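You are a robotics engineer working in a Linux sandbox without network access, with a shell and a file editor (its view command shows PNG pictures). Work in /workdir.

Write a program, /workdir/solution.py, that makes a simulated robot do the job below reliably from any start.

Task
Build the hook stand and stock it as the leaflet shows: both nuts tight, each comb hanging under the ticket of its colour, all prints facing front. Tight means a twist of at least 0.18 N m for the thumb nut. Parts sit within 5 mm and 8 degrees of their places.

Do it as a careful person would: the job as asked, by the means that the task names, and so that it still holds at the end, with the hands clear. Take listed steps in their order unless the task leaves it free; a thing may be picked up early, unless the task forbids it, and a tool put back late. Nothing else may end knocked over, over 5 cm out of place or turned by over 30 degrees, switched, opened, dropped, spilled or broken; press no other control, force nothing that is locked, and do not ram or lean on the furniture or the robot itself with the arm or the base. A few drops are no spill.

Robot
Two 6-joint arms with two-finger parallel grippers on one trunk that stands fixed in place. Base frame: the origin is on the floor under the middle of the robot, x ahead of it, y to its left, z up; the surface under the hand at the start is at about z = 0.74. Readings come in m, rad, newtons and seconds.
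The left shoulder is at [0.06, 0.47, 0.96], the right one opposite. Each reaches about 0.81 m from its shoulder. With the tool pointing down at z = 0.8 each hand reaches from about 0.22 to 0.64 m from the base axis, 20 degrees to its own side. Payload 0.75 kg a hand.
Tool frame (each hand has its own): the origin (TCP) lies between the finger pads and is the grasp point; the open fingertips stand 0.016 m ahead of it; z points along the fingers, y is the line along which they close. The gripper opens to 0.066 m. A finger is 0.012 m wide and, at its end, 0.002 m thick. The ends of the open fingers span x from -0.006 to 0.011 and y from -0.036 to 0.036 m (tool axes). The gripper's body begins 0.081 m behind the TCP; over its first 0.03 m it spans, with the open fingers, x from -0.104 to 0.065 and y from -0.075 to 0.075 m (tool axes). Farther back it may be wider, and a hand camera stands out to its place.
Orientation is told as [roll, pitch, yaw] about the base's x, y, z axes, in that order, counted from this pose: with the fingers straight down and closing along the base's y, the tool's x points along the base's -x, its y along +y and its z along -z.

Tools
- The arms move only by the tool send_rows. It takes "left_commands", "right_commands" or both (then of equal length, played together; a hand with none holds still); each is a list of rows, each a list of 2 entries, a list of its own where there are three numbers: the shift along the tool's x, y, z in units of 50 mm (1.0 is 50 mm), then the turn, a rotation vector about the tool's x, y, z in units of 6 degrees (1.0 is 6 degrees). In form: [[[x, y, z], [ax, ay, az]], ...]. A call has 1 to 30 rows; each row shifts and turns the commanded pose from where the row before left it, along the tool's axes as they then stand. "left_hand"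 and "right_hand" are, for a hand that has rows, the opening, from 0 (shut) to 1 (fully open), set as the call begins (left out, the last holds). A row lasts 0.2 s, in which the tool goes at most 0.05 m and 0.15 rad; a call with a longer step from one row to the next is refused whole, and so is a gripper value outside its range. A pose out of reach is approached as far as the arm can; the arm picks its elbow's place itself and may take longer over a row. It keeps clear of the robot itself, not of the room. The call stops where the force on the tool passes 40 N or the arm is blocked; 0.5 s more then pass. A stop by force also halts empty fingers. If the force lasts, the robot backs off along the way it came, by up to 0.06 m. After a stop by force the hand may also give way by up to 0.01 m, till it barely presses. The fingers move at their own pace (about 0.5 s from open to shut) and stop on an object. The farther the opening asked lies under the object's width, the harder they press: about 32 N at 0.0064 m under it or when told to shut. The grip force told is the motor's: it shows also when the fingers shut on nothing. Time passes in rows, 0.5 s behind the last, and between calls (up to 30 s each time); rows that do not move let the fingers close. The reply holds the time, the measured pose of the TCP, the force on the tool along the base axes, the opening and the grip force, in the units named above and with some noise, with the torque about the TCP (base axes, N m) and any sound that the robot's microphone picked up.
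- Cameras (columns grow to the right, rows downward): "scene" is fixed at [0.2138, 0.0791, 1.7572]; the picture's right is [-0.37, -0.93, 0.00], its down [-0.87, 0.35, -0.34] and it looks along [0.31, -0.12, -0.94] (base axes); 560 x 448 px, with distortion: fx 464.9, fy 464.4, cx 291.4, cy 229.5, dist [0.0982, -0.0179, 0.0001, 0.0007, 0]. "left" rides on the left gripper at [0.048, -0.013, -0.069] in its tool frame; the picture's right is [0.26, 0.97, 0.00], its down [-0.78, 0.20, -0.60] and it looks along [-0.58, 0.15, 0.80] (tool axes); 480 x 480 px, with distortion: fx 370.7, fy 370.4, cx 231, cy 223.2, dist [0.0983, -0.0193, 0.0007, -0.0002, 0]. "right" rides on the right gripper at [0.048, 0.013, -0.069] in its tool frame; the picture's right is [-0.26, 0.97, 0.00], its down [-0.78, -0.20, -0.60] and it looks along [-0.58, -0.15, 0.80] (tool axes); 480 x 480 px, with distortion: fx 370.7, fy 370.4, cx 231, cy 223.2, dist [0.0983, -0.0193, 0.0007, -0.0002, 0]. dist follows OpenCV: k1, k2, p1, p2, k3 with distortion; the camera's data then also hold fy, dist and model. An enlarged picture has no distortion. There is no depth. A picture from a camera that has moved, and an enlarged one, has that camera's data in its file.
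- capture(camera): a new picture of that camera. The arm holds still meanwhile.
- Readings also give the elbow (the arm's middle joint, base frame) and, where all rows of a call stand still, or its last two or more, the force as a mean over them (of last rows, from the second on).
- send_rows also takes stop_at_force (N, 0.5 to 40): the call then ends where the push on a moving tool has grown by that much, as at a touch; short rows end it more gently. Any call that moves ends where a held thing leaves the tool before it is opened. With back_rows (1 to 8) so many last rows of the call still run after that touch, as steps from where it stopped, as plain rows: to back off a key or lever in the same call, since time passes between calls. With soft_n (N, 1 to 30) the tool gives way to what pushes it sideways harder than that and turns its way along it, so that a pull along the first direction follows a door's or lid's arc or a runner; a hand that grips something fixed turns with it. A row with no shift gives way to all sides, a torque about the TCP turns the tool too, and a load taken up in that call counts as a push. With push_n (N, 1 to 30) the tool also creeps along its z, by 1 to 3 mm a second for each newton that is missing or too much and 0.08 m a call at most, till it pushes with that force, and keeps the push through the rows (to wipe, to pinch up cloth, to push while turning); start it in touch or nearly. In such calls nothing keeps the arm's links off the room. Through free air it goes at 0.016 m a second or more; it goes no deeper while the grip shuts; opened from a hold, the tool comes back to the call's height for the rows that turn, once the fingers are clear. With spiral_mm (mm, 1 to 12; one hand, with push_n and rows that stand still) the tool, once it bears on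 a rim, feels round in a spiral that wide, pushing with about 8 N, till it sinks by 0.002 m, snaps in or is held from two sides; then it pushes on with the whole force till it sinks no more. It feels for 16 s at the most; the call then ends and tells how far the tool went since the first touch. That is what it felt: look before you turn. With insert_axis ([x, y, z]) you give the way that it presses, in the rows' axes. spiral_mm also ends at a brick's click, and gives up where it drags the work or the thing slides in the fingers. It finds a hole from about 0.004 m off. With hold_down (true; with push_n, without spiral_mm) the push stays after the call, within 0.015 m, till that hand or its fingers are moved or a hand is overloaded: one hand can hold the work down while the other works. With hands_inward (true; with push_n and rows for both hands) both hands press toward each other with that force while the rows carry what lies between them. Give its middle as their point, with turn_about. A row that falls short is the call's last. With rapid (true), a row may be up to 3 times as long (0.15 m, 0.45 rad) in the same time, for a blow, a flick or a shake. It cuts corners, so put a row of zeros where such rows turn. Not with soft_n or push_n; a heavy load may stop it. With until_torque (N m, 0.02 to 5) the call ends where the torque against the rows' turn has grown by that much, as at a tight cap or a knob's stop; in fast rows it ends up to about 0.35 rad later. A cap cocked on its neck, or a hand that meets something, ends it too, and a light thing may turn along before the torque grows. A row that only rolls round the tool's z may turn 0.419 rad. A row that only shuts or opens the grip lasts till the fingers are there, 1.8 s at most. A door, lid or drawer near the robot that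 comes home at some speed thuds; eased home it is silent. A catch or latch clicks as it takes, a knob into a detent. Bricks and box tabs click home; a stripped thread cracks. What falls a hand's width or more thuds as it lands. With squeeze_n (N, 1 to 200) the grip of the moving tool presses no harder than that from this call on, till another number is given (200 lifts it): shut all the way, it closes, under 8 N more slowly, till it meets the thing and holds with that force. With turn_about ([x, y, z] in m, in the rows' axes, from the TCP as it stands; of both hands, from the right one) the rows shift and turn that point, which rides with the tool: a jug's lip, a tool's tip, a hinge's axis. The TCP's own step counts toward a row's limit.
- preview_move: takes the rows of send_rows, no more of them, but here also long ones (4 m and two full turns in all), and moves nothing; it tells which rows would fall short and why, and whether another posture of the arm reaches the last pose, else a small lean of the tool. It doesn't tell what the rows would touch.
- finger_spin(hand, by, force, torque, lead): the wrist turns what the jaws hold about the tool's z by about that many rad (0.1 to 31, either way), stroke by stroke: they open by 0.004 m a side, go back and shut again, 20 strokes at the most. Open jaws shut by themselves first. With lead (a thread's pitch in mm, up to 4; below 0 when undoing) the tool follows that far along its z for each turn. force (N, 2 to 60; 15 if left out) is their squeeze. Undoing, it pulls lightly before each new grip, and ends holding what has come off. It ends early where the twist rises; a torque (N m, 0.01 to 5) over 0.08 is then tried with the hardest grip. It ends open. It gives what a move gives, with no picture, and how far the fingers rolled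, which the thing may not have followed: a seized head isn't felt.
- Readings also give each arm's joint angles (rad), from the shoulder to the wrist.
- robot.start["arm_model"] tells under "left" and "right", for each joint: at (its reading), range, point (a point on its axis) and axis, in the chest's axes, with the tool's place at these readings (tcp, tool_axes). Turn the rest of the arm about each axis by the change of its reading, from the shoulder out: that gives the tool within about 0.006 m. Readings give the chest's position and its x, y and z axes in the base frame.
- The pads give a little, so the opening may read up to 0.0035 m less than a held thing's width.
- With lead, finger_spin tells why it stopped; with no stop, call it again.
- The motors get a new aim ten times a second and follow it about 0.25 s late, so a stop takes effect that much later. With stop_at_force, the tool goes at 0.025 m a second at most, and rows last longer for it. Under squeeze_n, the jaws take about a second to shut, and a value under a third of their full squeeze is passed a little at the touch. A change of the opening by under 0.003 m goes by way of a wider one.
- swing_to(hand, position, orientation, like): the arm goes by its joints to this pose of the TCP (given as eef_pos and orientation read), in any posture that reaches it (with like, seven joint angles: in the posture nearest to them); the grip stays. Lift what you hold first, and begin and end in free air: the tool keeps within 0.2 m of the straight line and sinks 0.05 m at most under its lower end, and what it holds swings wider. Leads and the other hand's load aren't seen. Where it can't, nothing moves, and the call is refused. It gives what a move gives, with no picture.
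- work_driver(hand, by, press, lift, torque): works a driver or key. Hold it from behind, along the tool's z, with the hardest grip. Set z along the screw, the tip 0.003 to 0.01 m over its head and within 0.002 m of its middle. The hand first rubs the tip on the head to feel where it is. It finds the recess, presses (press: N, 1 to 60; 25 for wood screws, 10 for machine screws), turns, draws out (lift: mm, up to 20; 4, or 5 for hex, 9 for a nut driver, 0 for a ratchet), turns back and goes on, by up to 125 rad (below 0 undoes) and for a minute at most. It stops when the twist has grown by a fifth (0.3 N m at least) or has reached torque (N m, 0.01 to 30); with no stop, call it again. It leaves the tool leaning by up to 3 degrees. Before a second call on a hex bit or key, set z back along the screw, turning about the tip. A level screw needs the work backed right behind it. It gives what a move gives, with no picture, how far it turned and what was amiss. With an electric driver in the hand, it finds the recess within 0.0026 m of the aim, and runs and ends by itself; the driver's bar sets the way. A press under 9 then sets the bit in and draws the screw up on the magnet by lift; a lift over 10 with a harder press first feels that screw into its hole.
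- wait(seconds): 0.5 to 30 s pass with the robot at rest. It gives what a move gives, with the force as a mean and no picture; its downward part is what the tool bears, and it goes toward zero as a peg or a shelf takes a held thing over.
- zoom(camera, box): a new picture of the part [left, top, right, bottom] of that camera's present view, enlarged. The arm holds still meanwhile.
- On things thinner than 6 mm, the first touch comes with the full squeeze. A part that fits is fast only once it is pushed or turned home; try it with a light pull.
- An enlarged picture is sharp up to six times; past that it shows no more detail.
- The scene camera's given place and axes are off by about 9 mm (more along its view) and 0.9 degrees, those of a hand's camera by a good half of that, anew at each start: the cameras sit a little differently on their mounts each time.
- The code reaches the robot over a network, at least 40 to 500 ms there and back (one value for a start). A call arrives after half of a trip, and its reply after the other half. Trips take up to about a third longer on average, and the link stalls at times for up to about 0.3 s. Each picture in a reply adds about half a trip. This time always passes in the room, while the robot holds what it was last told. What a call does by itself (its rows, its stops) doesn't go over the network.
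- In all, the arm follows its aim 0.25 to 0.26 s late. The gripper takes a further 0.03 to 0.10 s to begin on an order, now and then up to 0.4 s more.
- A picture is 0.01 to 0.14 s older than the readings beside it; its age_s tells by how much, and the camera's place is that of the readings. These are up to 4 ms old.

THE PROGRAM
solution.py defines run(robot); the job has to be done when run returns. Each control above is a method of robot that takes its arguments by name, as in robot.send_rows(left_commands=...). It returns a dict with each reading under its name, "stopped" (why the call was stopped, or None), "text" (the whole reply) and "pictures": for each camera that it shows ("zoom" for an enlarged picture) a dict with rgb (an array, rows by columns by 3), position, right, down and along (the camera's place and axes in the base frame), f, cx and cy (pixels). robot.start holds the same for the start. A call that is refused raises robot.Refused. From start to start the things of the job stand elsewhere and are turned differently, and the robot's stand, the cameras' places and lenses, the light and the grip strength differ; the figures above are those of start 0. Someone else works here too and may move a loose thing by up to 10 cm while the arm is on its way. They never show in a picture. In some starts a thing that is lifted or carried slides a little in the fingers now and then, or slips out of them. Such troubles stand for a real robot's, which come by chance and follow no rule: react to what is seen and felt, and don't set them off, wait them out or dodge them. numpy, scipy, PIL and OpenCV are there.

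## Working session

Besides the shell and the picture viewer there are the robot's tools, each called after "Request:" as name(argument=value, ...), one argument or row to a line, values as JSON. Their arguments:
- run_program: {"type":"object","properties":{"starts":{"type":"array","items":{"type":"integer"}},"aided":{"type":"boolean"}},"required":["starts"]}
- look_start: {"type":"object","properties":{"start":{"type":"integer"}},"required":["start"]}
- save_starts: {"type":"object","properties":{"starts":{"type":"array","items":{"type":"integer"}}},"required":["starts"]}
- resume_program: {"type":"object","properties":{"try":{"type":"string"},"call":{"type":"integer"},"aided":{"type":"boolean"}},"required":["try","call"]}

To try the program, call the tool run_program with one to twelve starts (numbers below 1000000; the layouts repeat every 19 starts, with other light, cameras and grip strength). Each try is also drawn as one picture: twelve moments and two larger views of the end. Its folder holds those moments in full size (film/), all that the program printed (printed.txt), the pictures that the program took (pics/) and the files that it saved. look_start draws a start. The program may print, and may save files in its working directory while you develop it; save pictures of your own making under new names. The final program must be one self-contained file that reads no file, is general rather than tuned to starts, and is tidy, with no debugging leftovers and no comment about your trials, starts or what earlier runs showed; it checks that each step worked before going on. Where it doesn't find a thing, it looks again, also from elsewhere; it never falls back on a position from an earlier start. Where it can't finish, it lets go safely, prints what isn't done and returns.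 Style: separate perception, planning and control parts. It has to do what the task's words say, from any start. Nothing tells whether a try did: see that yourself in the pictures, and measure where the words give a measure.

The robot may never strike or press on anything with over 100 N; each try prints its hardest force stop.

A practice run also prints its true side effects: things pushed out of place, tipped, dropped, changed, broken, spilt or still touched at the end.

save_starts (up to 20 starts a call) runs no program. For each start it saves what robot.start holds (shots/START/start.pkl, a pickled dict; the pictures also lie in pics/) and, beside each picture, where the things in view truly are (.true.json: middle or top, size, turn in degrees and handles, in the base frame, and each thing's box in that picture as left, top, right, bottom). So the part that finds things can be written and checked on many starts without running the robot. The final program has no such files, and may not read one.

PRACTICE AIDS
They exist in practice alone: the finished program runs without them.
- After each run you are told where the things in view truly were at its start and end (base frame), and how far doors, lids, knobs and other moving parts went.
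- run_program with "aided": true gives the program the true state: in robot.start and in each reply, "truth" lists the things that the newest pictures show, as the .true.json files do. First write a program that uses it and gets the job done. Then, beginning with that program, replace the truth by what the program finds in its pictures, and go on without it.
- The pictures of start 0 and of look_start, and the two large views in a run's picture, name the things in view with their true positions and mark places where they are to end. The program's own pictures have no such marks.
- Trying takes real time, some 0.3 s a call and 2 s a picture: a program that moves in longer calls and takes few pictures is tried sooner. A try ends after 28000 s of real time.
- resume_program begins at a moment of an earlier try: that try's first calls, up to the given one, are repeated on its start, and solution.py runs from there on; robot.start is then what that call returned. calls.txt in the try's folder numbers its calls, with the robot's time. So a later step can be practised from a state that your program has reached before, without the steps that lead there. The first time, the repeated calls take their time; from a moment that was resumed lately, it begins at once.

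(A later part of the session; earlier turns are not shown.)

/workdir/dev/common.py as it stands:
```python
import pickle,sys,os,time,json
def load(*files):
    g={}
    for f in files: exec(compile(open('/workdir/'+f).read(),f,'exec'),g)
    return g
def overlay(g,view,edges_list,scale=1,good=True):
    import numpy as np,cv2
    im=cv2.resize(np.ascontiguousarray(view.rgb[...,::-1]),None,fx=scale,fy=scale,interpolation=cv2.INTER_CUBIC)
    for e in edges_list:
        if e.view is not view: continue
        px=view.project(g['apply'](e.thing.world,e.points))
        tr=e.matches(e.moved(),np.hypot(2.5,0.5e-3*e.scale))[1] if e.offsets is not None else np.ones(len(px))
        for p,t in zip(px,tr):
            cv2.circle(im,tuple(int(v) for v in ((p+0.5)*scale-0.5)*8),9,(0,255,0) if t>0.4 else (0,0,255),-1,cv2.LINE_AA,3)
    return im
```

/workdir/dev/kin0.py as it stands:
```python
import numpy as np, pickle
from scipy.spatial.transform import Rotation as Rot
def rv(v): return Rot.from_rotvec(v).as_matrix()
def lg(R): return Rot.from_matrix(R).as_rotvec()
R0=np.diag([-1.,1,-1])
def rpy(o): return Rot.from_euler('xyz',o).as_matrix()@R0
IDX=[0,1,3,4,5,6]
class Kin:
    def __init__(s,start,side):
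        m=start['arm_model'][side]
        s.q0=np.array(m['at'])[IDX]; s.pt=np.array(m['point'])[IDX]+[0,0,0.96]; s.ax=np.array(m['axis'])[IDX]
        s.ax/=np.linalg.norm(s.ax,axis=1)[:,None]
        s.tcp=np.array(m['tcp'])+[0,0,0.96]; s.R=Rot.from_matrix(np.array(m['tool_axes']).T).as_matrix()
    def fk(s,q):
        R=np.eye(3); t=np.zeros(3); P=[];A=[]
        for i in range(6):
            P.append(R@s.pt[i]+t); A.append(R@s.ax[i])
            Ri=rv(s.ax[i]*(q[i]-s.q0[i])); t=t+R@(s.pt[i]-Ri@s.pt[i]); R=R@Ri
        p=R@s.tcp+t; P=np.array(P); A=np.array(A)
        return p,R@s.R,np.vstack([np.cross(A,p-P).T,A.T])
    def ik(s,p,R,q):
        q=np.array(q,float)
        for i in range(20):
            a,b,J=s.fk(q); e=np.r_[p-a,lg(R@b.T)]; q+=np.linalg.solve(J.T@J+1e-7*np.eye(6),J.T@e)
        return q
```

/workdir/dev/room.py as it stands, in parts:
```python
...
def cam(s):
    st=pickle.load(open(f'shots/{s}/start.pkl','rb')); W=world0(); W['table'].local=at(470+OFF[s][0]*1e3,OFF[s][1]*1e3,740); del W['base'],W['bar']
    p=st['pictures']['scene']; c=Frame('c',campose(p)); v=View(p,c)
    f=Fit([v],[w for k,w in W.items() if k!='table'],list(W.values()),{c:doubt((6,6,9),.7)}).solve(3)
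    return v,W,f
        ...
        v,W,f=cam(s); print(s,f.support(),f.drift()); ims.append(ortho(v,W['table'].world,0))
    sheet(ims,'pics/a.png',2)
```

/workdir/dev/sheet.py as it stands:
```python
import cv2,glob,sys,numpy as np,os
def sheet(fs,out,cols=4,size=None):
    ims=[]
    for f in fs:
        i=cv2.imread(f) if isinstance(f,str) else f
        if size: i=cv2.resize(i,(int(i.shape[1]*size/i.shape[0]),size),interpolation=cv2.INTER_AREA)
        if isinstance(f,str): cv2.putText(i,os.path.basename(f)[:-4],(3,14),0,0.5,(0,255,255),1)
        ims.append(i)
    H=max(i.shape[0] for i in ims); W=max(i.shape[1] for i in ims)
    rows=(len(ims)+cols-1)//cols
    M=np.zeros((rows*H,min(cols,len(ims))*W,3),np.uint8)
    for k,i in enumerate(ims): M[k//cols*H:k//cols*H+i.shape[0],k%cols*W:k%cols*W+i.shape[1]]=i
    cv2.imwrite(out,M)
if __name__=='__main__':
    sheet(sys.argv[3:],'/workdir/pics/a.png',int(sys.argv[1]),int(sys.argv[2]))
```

```bash
cd /workdir && rm -f pics/a.png && python3 - <<'E'
import sys; sys.path.insert(0,'dev')
from base0 import *
ims=[]
for s in range(19):
    st=pickle.load(open(f'shots/{s}/start.pkl','rb')); im=st['pictures']['scene']['rgb'][...,::-1].copy(); cv2.putText(im,str(s),(5,30),0,1,(0,255,255),2); ims.append(im)
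sheet(ims[1:13],'pics/a.png',4)
im=cv2.imread('pics/leaf.png')
src=np.float32([[991,1101],[1259,969],[1273,1106],[1015,1236]]); dst=np.float32([[0,0],[340,0],[340,145],[0,145]])*4+40
cv2.imwrite('pics/b.png',cv2.warpPerspective(im,cv2.getPerspectiveTransform(src,dst),(1440,660),flags=cv2.INTER_CUBIC))
E
```

```text
(no output)
```

View /workdir/pics/a.png

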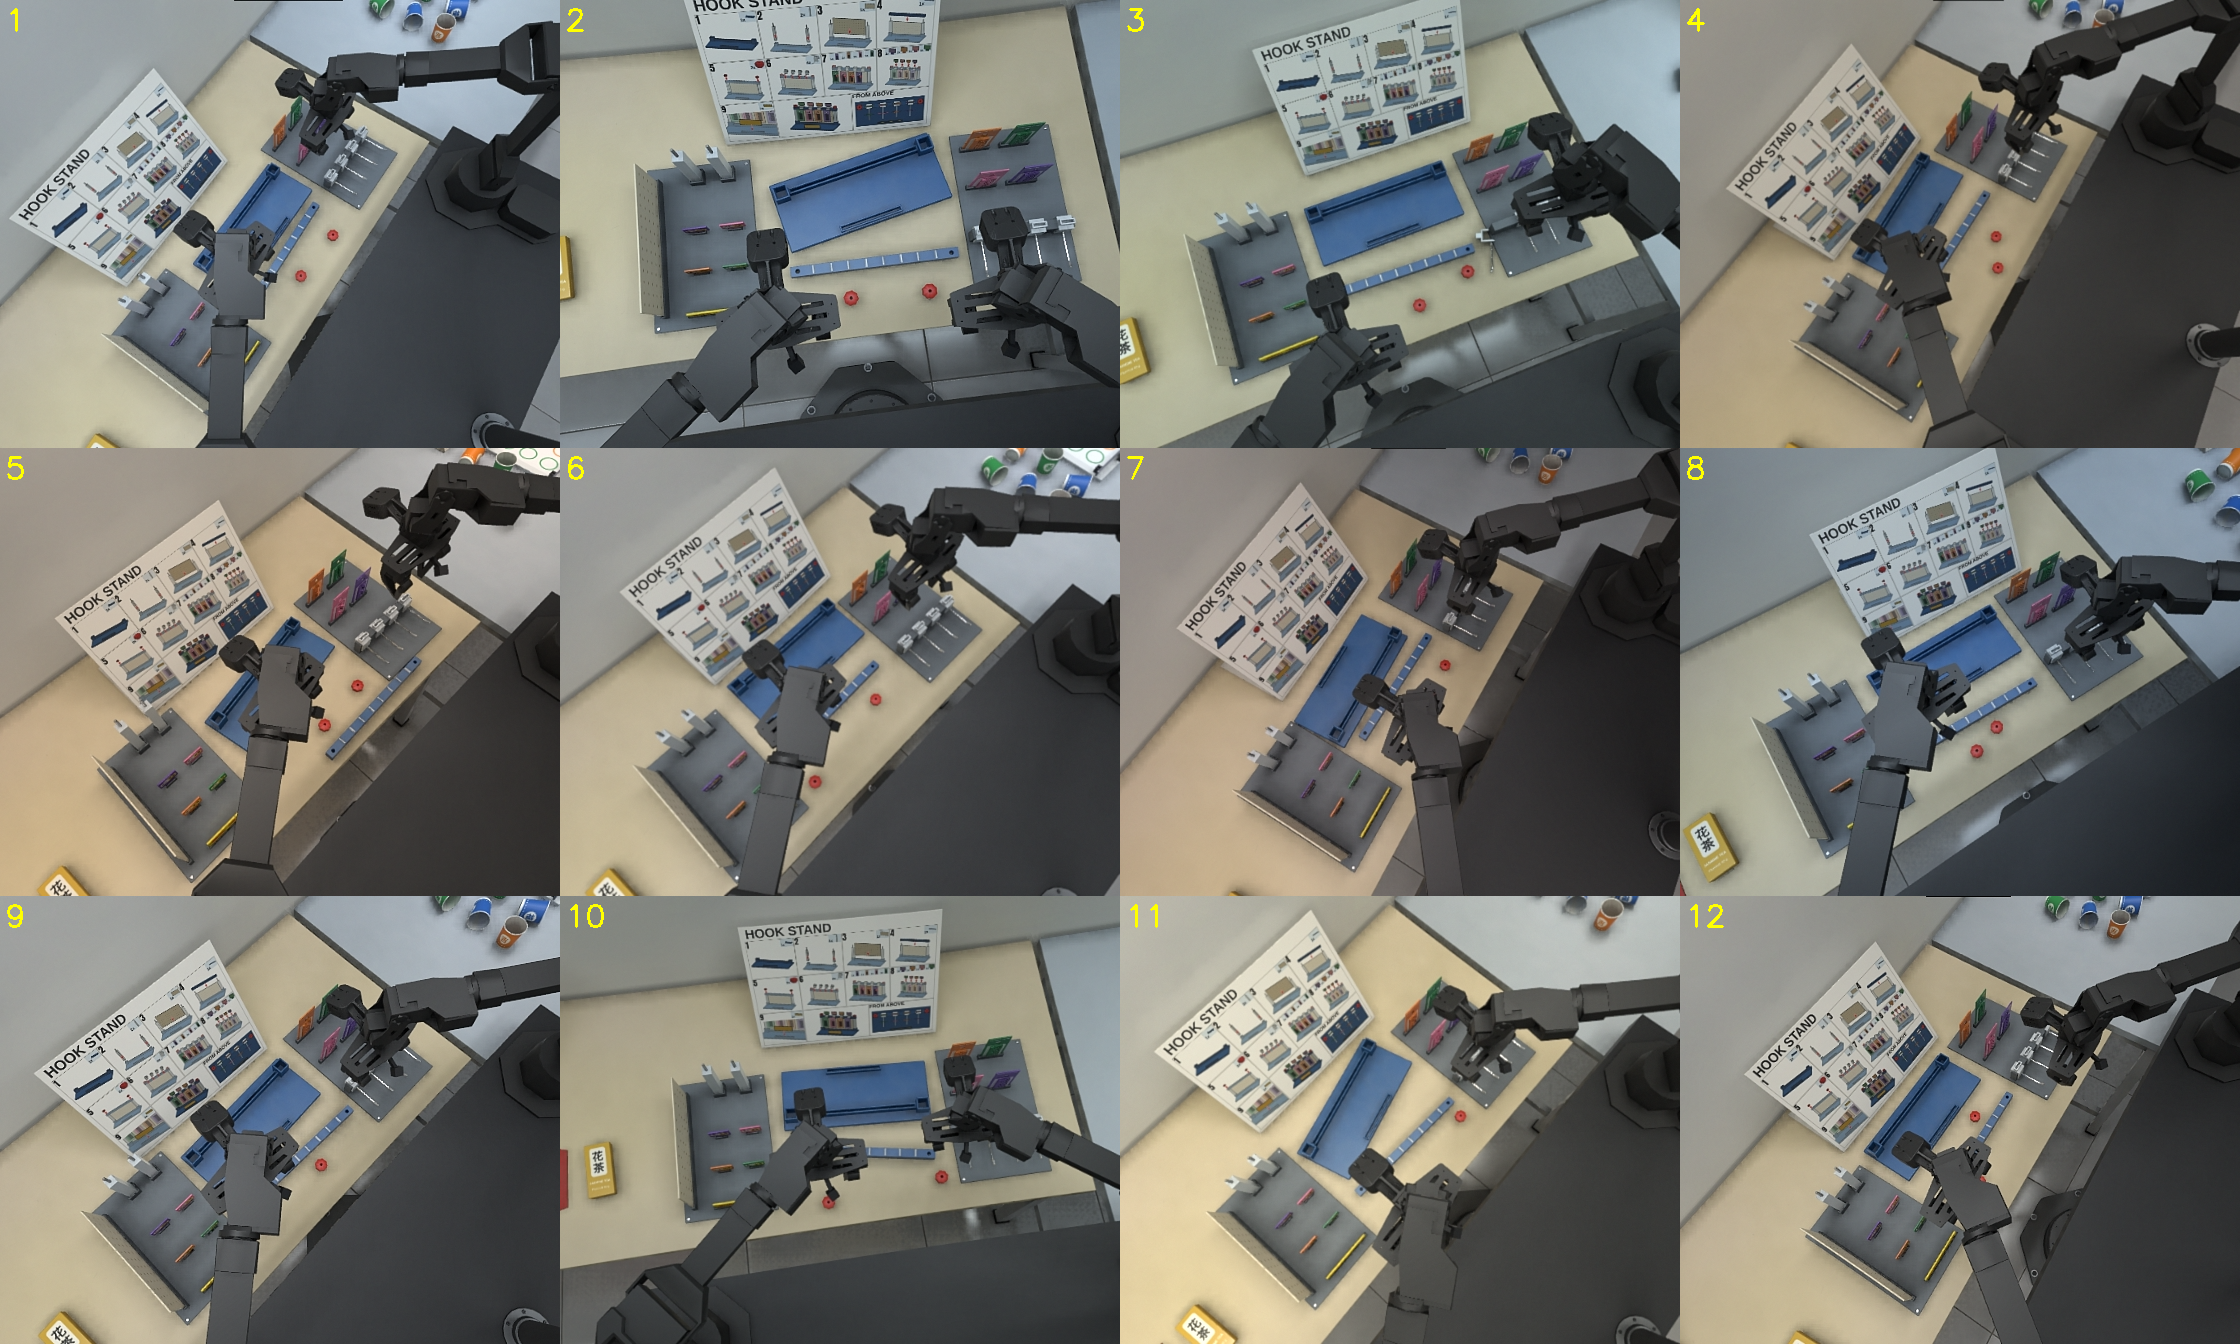

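View /workdir/pics/b.png

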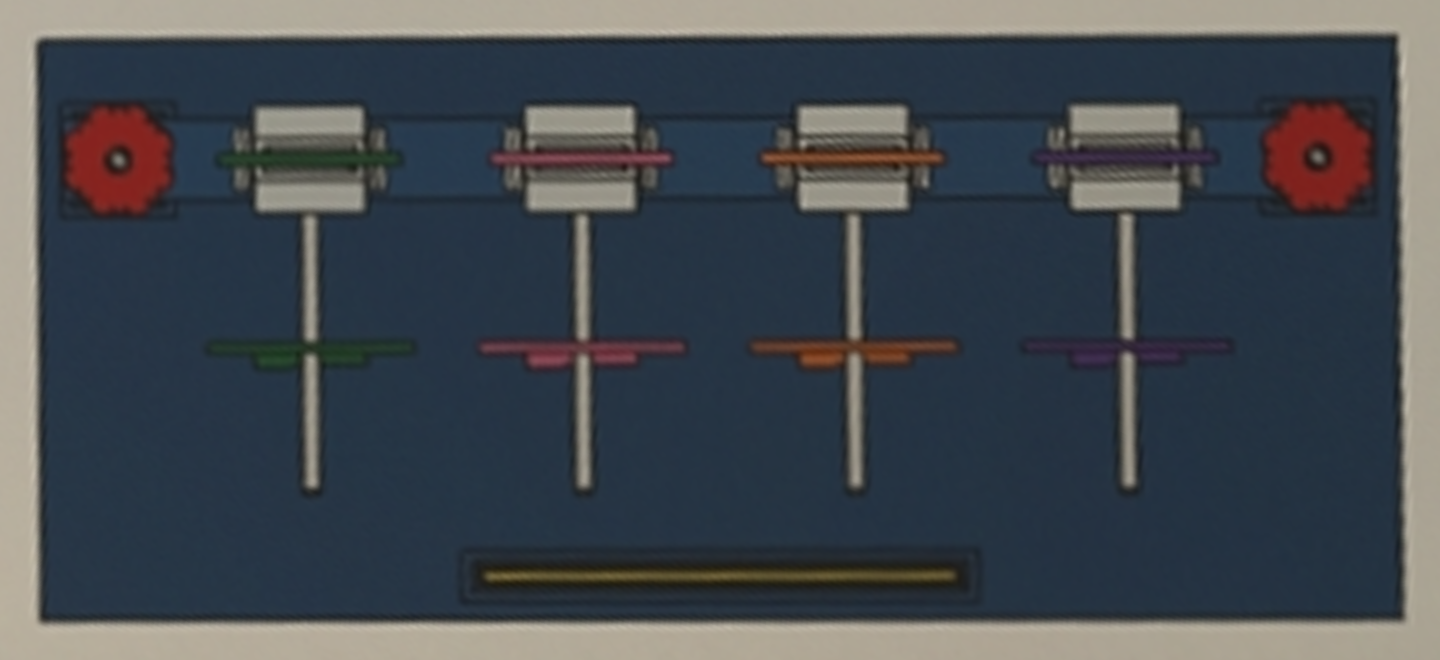

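```bash
cd /workdir && df -h . | tail -1; ls runs/005_start0/pics | head; head -12 runs/005_start0/calls.txt; cat runs/005_start0/pics/$(ls runs/005_start0/pics | grep zoom | grep json | head -1); python3 - <<'E'
import pickle,numpy as np
st=pickle.load(open('shots/0/start.pkl','rb')); print(st.keys()); print(st['arm_model']['left']['range']); print(st['text'][:1500] if 'text' in st else '')
for l in pickle.load(open('runs/005_start0/log.pkl','rb'))[:40]:
    r=l['r']
    if r.get('pictures'): print(l['kind'],{k:(p['rgb'].shape,round(p['f']),p['cx'],p['cy']) for k,p in r['pictures'].items()}, {k:v for k,v in l.items() if k not in('r',)})
E
```

```text
/dev/vda        252G  1.7G   80G   3% /
000_left.json
000_left.png
000_right.json
000_right.png
000_scene.json
000_scene.png
003_scene.json
003_scene.png
004_zoom.json
004_zoom.png
1 2.5 s send_rows
2 4.8 s send_rows
3 5.0 s capture
4 5.4 s zoom
5 5.8 s zoom
6 6.2 s zoom
7 6.6 s zoom
8 6.9 s zoom
9 7.3 s zoom
10 7.6 s zoom
11 8.0 s zoom
12 8.3 s zoom
{"position": [0.2138, 0.0791, 1.7572], "right": [-0.3716, -0.9284, 0.0], "down": [-0.8745, 0.35, -0.3359], "along": [0.3119, -0.1248, -0.9419], "f": 1297.1, "cx": 311.3, "cy": 165.8, "age_s": 0.029}dict_keys(['stopped', 'text', 'time_s', 'left_eef_pos', 'left_orientation', 'left_ft_force', 'left_wrist_torque', 'left_width', 'left_gripper_force', 'left_joint angles', 'left_elbow', 'right_eef_pos', 'right_orientation', 'right_ft_force', 'right_wrist_torque', 'right_width', 'right_gripper_force', 'right_joint angles', 'right_elbow', 'chest position', 'chest axes', 'pictures', 'arm_model'])
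[[-3.05433, 3.05433], [-1.81514, 1.22173], [0.0, 0.0], [0.03491, 3.10669], [-3.05433, 3.05433], [-1.8326, 2.19911], [-3.05433, 3.05433]]
time_s: 0.0
left_eef_pos: [0.3436, 0.0877, 1.0441]
left_orientation: [0.01, 0.007, 0.0]
left_ft_force: [0.1, 1.9, -0.5]
left_wrist_torque: [-0.01, 0.02, 0.02]
left_width: 0.0659
left_gripper_force: 0.1
left_joint angles: [0.932, 0.438, 0.0, 1.009, 0.0, 1.709, 0.932]
left_elbow: [0.1632, 0.325, 1.2056]
right_eef_pos: [0.3103, -0.1707, 1.0745]
right_orientation: [-0.011, 0.007, 0.0]
right_ft_force: [0.0, 0.7, 0.3]
right_wrist_torque: [0.0, 0.02, -0.01]
right_width: 0.0659
right_gripper_force: 0.2
right_joint angles: [0.874, 0.115, 0.0, 1.379, -0.002, 1.66, 0.873]
right_elbow: [0.1209, -0.3985, 1.2495]
chest position: [0.0, -0.0001, 0.96]
chest axes: [[1.0, 0.0, 0.0], [0.0, 1.0, 0.0], [0.0, 0.0, 1.0]]
pic {'scene': ((448, 560, 3), 465, 291.4, 229.5)} {'kind': 'pic', 'side': 'left', 'p': array([0.25, 0.4 , 1.05]), 'R': array([[-1.,  0.,  0.],
       [ 0.,  1.,  0.],
       [ 0.,  0., -1.]]), 'wall': 0.918109655380249}
pic {'zoom': ((445, 560, 3), 1297, 311.3, 165.8)} {'kind': 'pic', 'side': 'left', 'p': array([0.25, 0.4 , 1.05]), 'R': array([[-1.,  0.,  0.],
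       [ 0.,  1.,  0.],
       [ 0.,  0., -1.]]), 'wall': 0.7200722694396973}
pic {'zoom': ((445, 560, 3), 997, 607.4, 84.5)} {'kind': 'pic', 'side': 'left', 'p': array([0.25, 0.4 , 1.05]), 'R': array([[-1.,  0.,  0.],
       [ 0.,  1.,  0.],
       [ 0.,  0., -1.]]), 'wall': 0.7092082500457764}
pic {'zoom': ((445, 560, 3), 1300, -19.2, 332.2)} {'kind': 'pic', 'side': 'left', 'p': array([0.25, 0.4 , 1.05]), 'R': array([[-1.,  0.,  0.],
       [ 0.,  1.,  0.],
       [ 0.,  0., -1.]]), 'wall': 0.6060078144073486}
pic {'zoom': ((445, 560, 3), 2302, 607.4, 170.8)} {'kind': 'pic', 'side': 'left', 'p': array([0.25, 0.4 , 1.05]), 'R': array([[-1.,  0.,  0.],
       [ 0.,  1.,  0.],
       [ 0.,  0., -1.]]), 'wall': 0.5438880920410156}
pic {'zoom': ((445, 560, 3), 2302, 114.1, 319.0)} {'kind': 'pic', 'side': 'left', 'p': array([0.25, 0.4 , 1.05]), 'R': array([[-1.,  0.,  0.],
       [ 0.,  1.,  0.],
       [ 0.,  0., -1.]]), 'wall': 0.5888772010803223}
pic {'zoom': ((445, 560, 3), 2308, 435.3, -27.3)} {'kind': 'pic', 'side': 'left', 'p': array([0.25, 0.4 , 1.05]), 'R': array([[-1.,  0.,  0.],
       [ 0.,  1.,  0.],
       [ 0.,  0., -1.]]), 'wall': 0.5478224754333496}
pic {'zoom': ((445, 560, 3), 2304, -33.6, 71.6)} {'kind': 'pic', 'side': 'left', 'p': array([0.25, 0.4 , 1.05]), 'R': array([[-1.,  0.,  0.],
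       [ 0.,  1.,  0.],
       [ 0.,  0., -1.]]), 'wall': 0.6331174373626709}
pic {'zoom': ((445, 560, 3), 2306, -302.7, 170.8)} {'kind': 'pic', 'side': 'left', 'p': array([0.25, 0.4 , 1.05]), 'R': array([[-1.,  0.,  0.],
       [ 0.,  1.,  0.],
       [ 0.,  0., -1.]]), 'wall': 0.6333410739898682}
pic {'zoom': ((445, 560, 3), 2312, -157.1, 566.2)} {'kind': 'pic', 'side': 'left', 'p': array([0.25, 0.4 , 1.05]), 'R': array([[-1.,  0.,  0.],
       [ 0.,  1.,  0.],
       [ 0.,  0., -1.]]), 'wall': 0.6310591697692871}
pic {'zoom': ((445, 560, 3), 2312, 1048.1, 170.8)} {'kind': 'pic', 'side': 'left', 'p': array([0.25, 0.4 , 1.05]), 'R': array([[-1.,  0.,  0.],
       [ 0.,  1.,  0.],
       [ 0.,  0., -1.]]), 'wall': 0.5871384143829346}
pic {'zoom': ((445, 560, 3), 2316, 927.0, -150.0)} {'kind': 'pic', 'side': 'left', 'p': array([0.25, 0.4 , 1.05]), 'R': array([[-1.,  0.,  0.],
       [ 0.,  1.,  0.],
       [ 0.,  0., -1.]]), 'wall': 0.5778942108154297}
pic {'zoom': ((445, 560, 3), 2340, 1003.5, -472.3)} {'kind': 'pic', 'side': 'left', 'p': array([0.25, 0.4 , 1.05]), 'R': array([[-1.,  0.,  0.],
       [ 0.,  1.,  0.],
       [ 0.,  0., -1.]]), 'wall': 0.6156289577484131}
pic {'zoom': ((445, 560, 3), 3000, 449.6, -485.6)} {'kind': 'pic', 'side': 'left', 'p': array([0.25, 0.4 , 1.05]), 'R': array([[-1.,  0.,  0.],
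       [ 0.,  1.,  0.],
       [ 0.,  0., -1.]]), 'wall': 0.48953890800476074}
pic {'right': ((480, 480, 3), 371, 231.0, 223.2)} {'kind': 'pic', 'side': 'right', 'p': array([ 0.45194008, -0.298     ,  0.84551581]), 'R': array([[-0.8480481 ,  0.        , -0.52991926],
       [ 0.        ,  1.        ,  0.        ],
       [ 0.52991926,  0.        , -0.8480481 ]]), 'wall': 0.8822972774505615}
pic {'zoom': ((480, 480, 3), 934, 116.4, 280.1)} {'kind': 'pic', 'side': 'right', 'p': array([ 0.45194008, -0.298     ,  0.84551581]), 'R': array([[-0.8480481 ,  0.        , -0.52991926],
       [ 0.        ,  1.        ,  0.        ],
       [ 0.52991926,  0.        , -0.8480481 ]]), 'wall': 0.6005785465240479}
pic {'right': ((480, 480, 3), 371, 231.0, 223.2)} {'kind': 'pic', 'side': 'right', 'p': array([ 0.41814086, -0.298     ,  0.82734676]), 'R': array([[-0.99026807,  0.        ,  0.1391731 ],
       [ 0.        ,  1.        ,  0.        ],
       [-0.1391731 ,  0.        , -0.99026807]]), 'wall': 0.8942739963531494}
pic {'zoom': ((480, 480, 3), 934, 128.8, 292.4)} {'kind': 'pic', 'side': 'right', 'p': array([ 0.41814086, -0.298     ,  0.82734676]), 'R': array([[-0.99026807,  0.        ,  0.1391731 ],
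       [ 0.        ,  1.        ,  0.        ],
       [-0.1391731 ,  0.        , -0.99026807]]), 'wall': 0.6153433322906494}
pic {'right': ((480, 480, 3), 371, 231.0, 223.2)} {'kind': 'pic', 'side': 'right', 'p': array([ 0.463     , -0.46151454,  0.80299763]), 'R': array([[-1.86222275e-16, -1.00000000e+00,  1.20934159e-16],
       [-8.38670568e-01,  2.22044605e-16,  5.44639035e-01],
       [-5.44639035e-01,  0.00000000e+00, -8.38670568e-01]]), 'wall': 1.6417450904846191}
pic {'zoom': ((480, 480, 3), 933, 86.9, 282.5)} {'kind': 'pic', 'side': 'right', 'p': array([ 0.463     , -0.46151454,  0.80299763]), 'R': array([[-1.86222275e-16, -1.00000000e+00,  1.20934159e-16],
       [-8.38670568e-01,  2.22044605e-16,  5.44639035e-01],
       [-5.44639035e-01,  0.00000000e+00, -8.38670568e-01]]), 'wall': 0.6418547630310059}
pic {'right': ((480, 480, 3), 371, 231.0, 223.2)} {'kind': 'pic', 'side': 'right', 'p': array([ 0.42754864, -0.4538869 ,  0.81524026]), 'R': array([[-0.46025243, -0.8660254 ,  0.19536556],
       [-0.79718059,  0.5       ,  0.33838308],
       [-0.39073113,  0.        , -0.92050485]]), 'wall': 0.9677515029907227}
pic {'zoom': ((480, 480, 3), 934, 96.9, 297.3)} {'kind': 'pic', 'side': 'right', 'p': array([ 0.42754864, -0.4538869 ,  0.81524026]), 'R': array([[-0.46025243, -0.8660254 ,  0.19536556],
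       [-0.79718059,  0.5       ,  0.33838308],
       [-0.39073113,  0.        , -0.92050485]]), 'wall': 0.5772035121917725}
pic {'right': ((480, 480, 3), 371, 231.0, 223.2)} {'kind': 'pic', 'side': 'right', 'p': array([ 0.49676578, -0.348     ,  0.85923017]), 'R': array([[-0.88294759,  0.        ,  0.46947156],
       [ 0.        ,  1.        ,  0.        ],
       [-0.46947156,  0.        , -0.88294759]]), 'wall': 0.9274947643280029}
```

```bash
cd /workdir && rm -f pics/a.png && python3 dev/sheet.py 4 400 $(ls runs/005_start0/pics/*.png | grep -E "left|right" | sed -n '3,14p')
```

```text
(no output)
```

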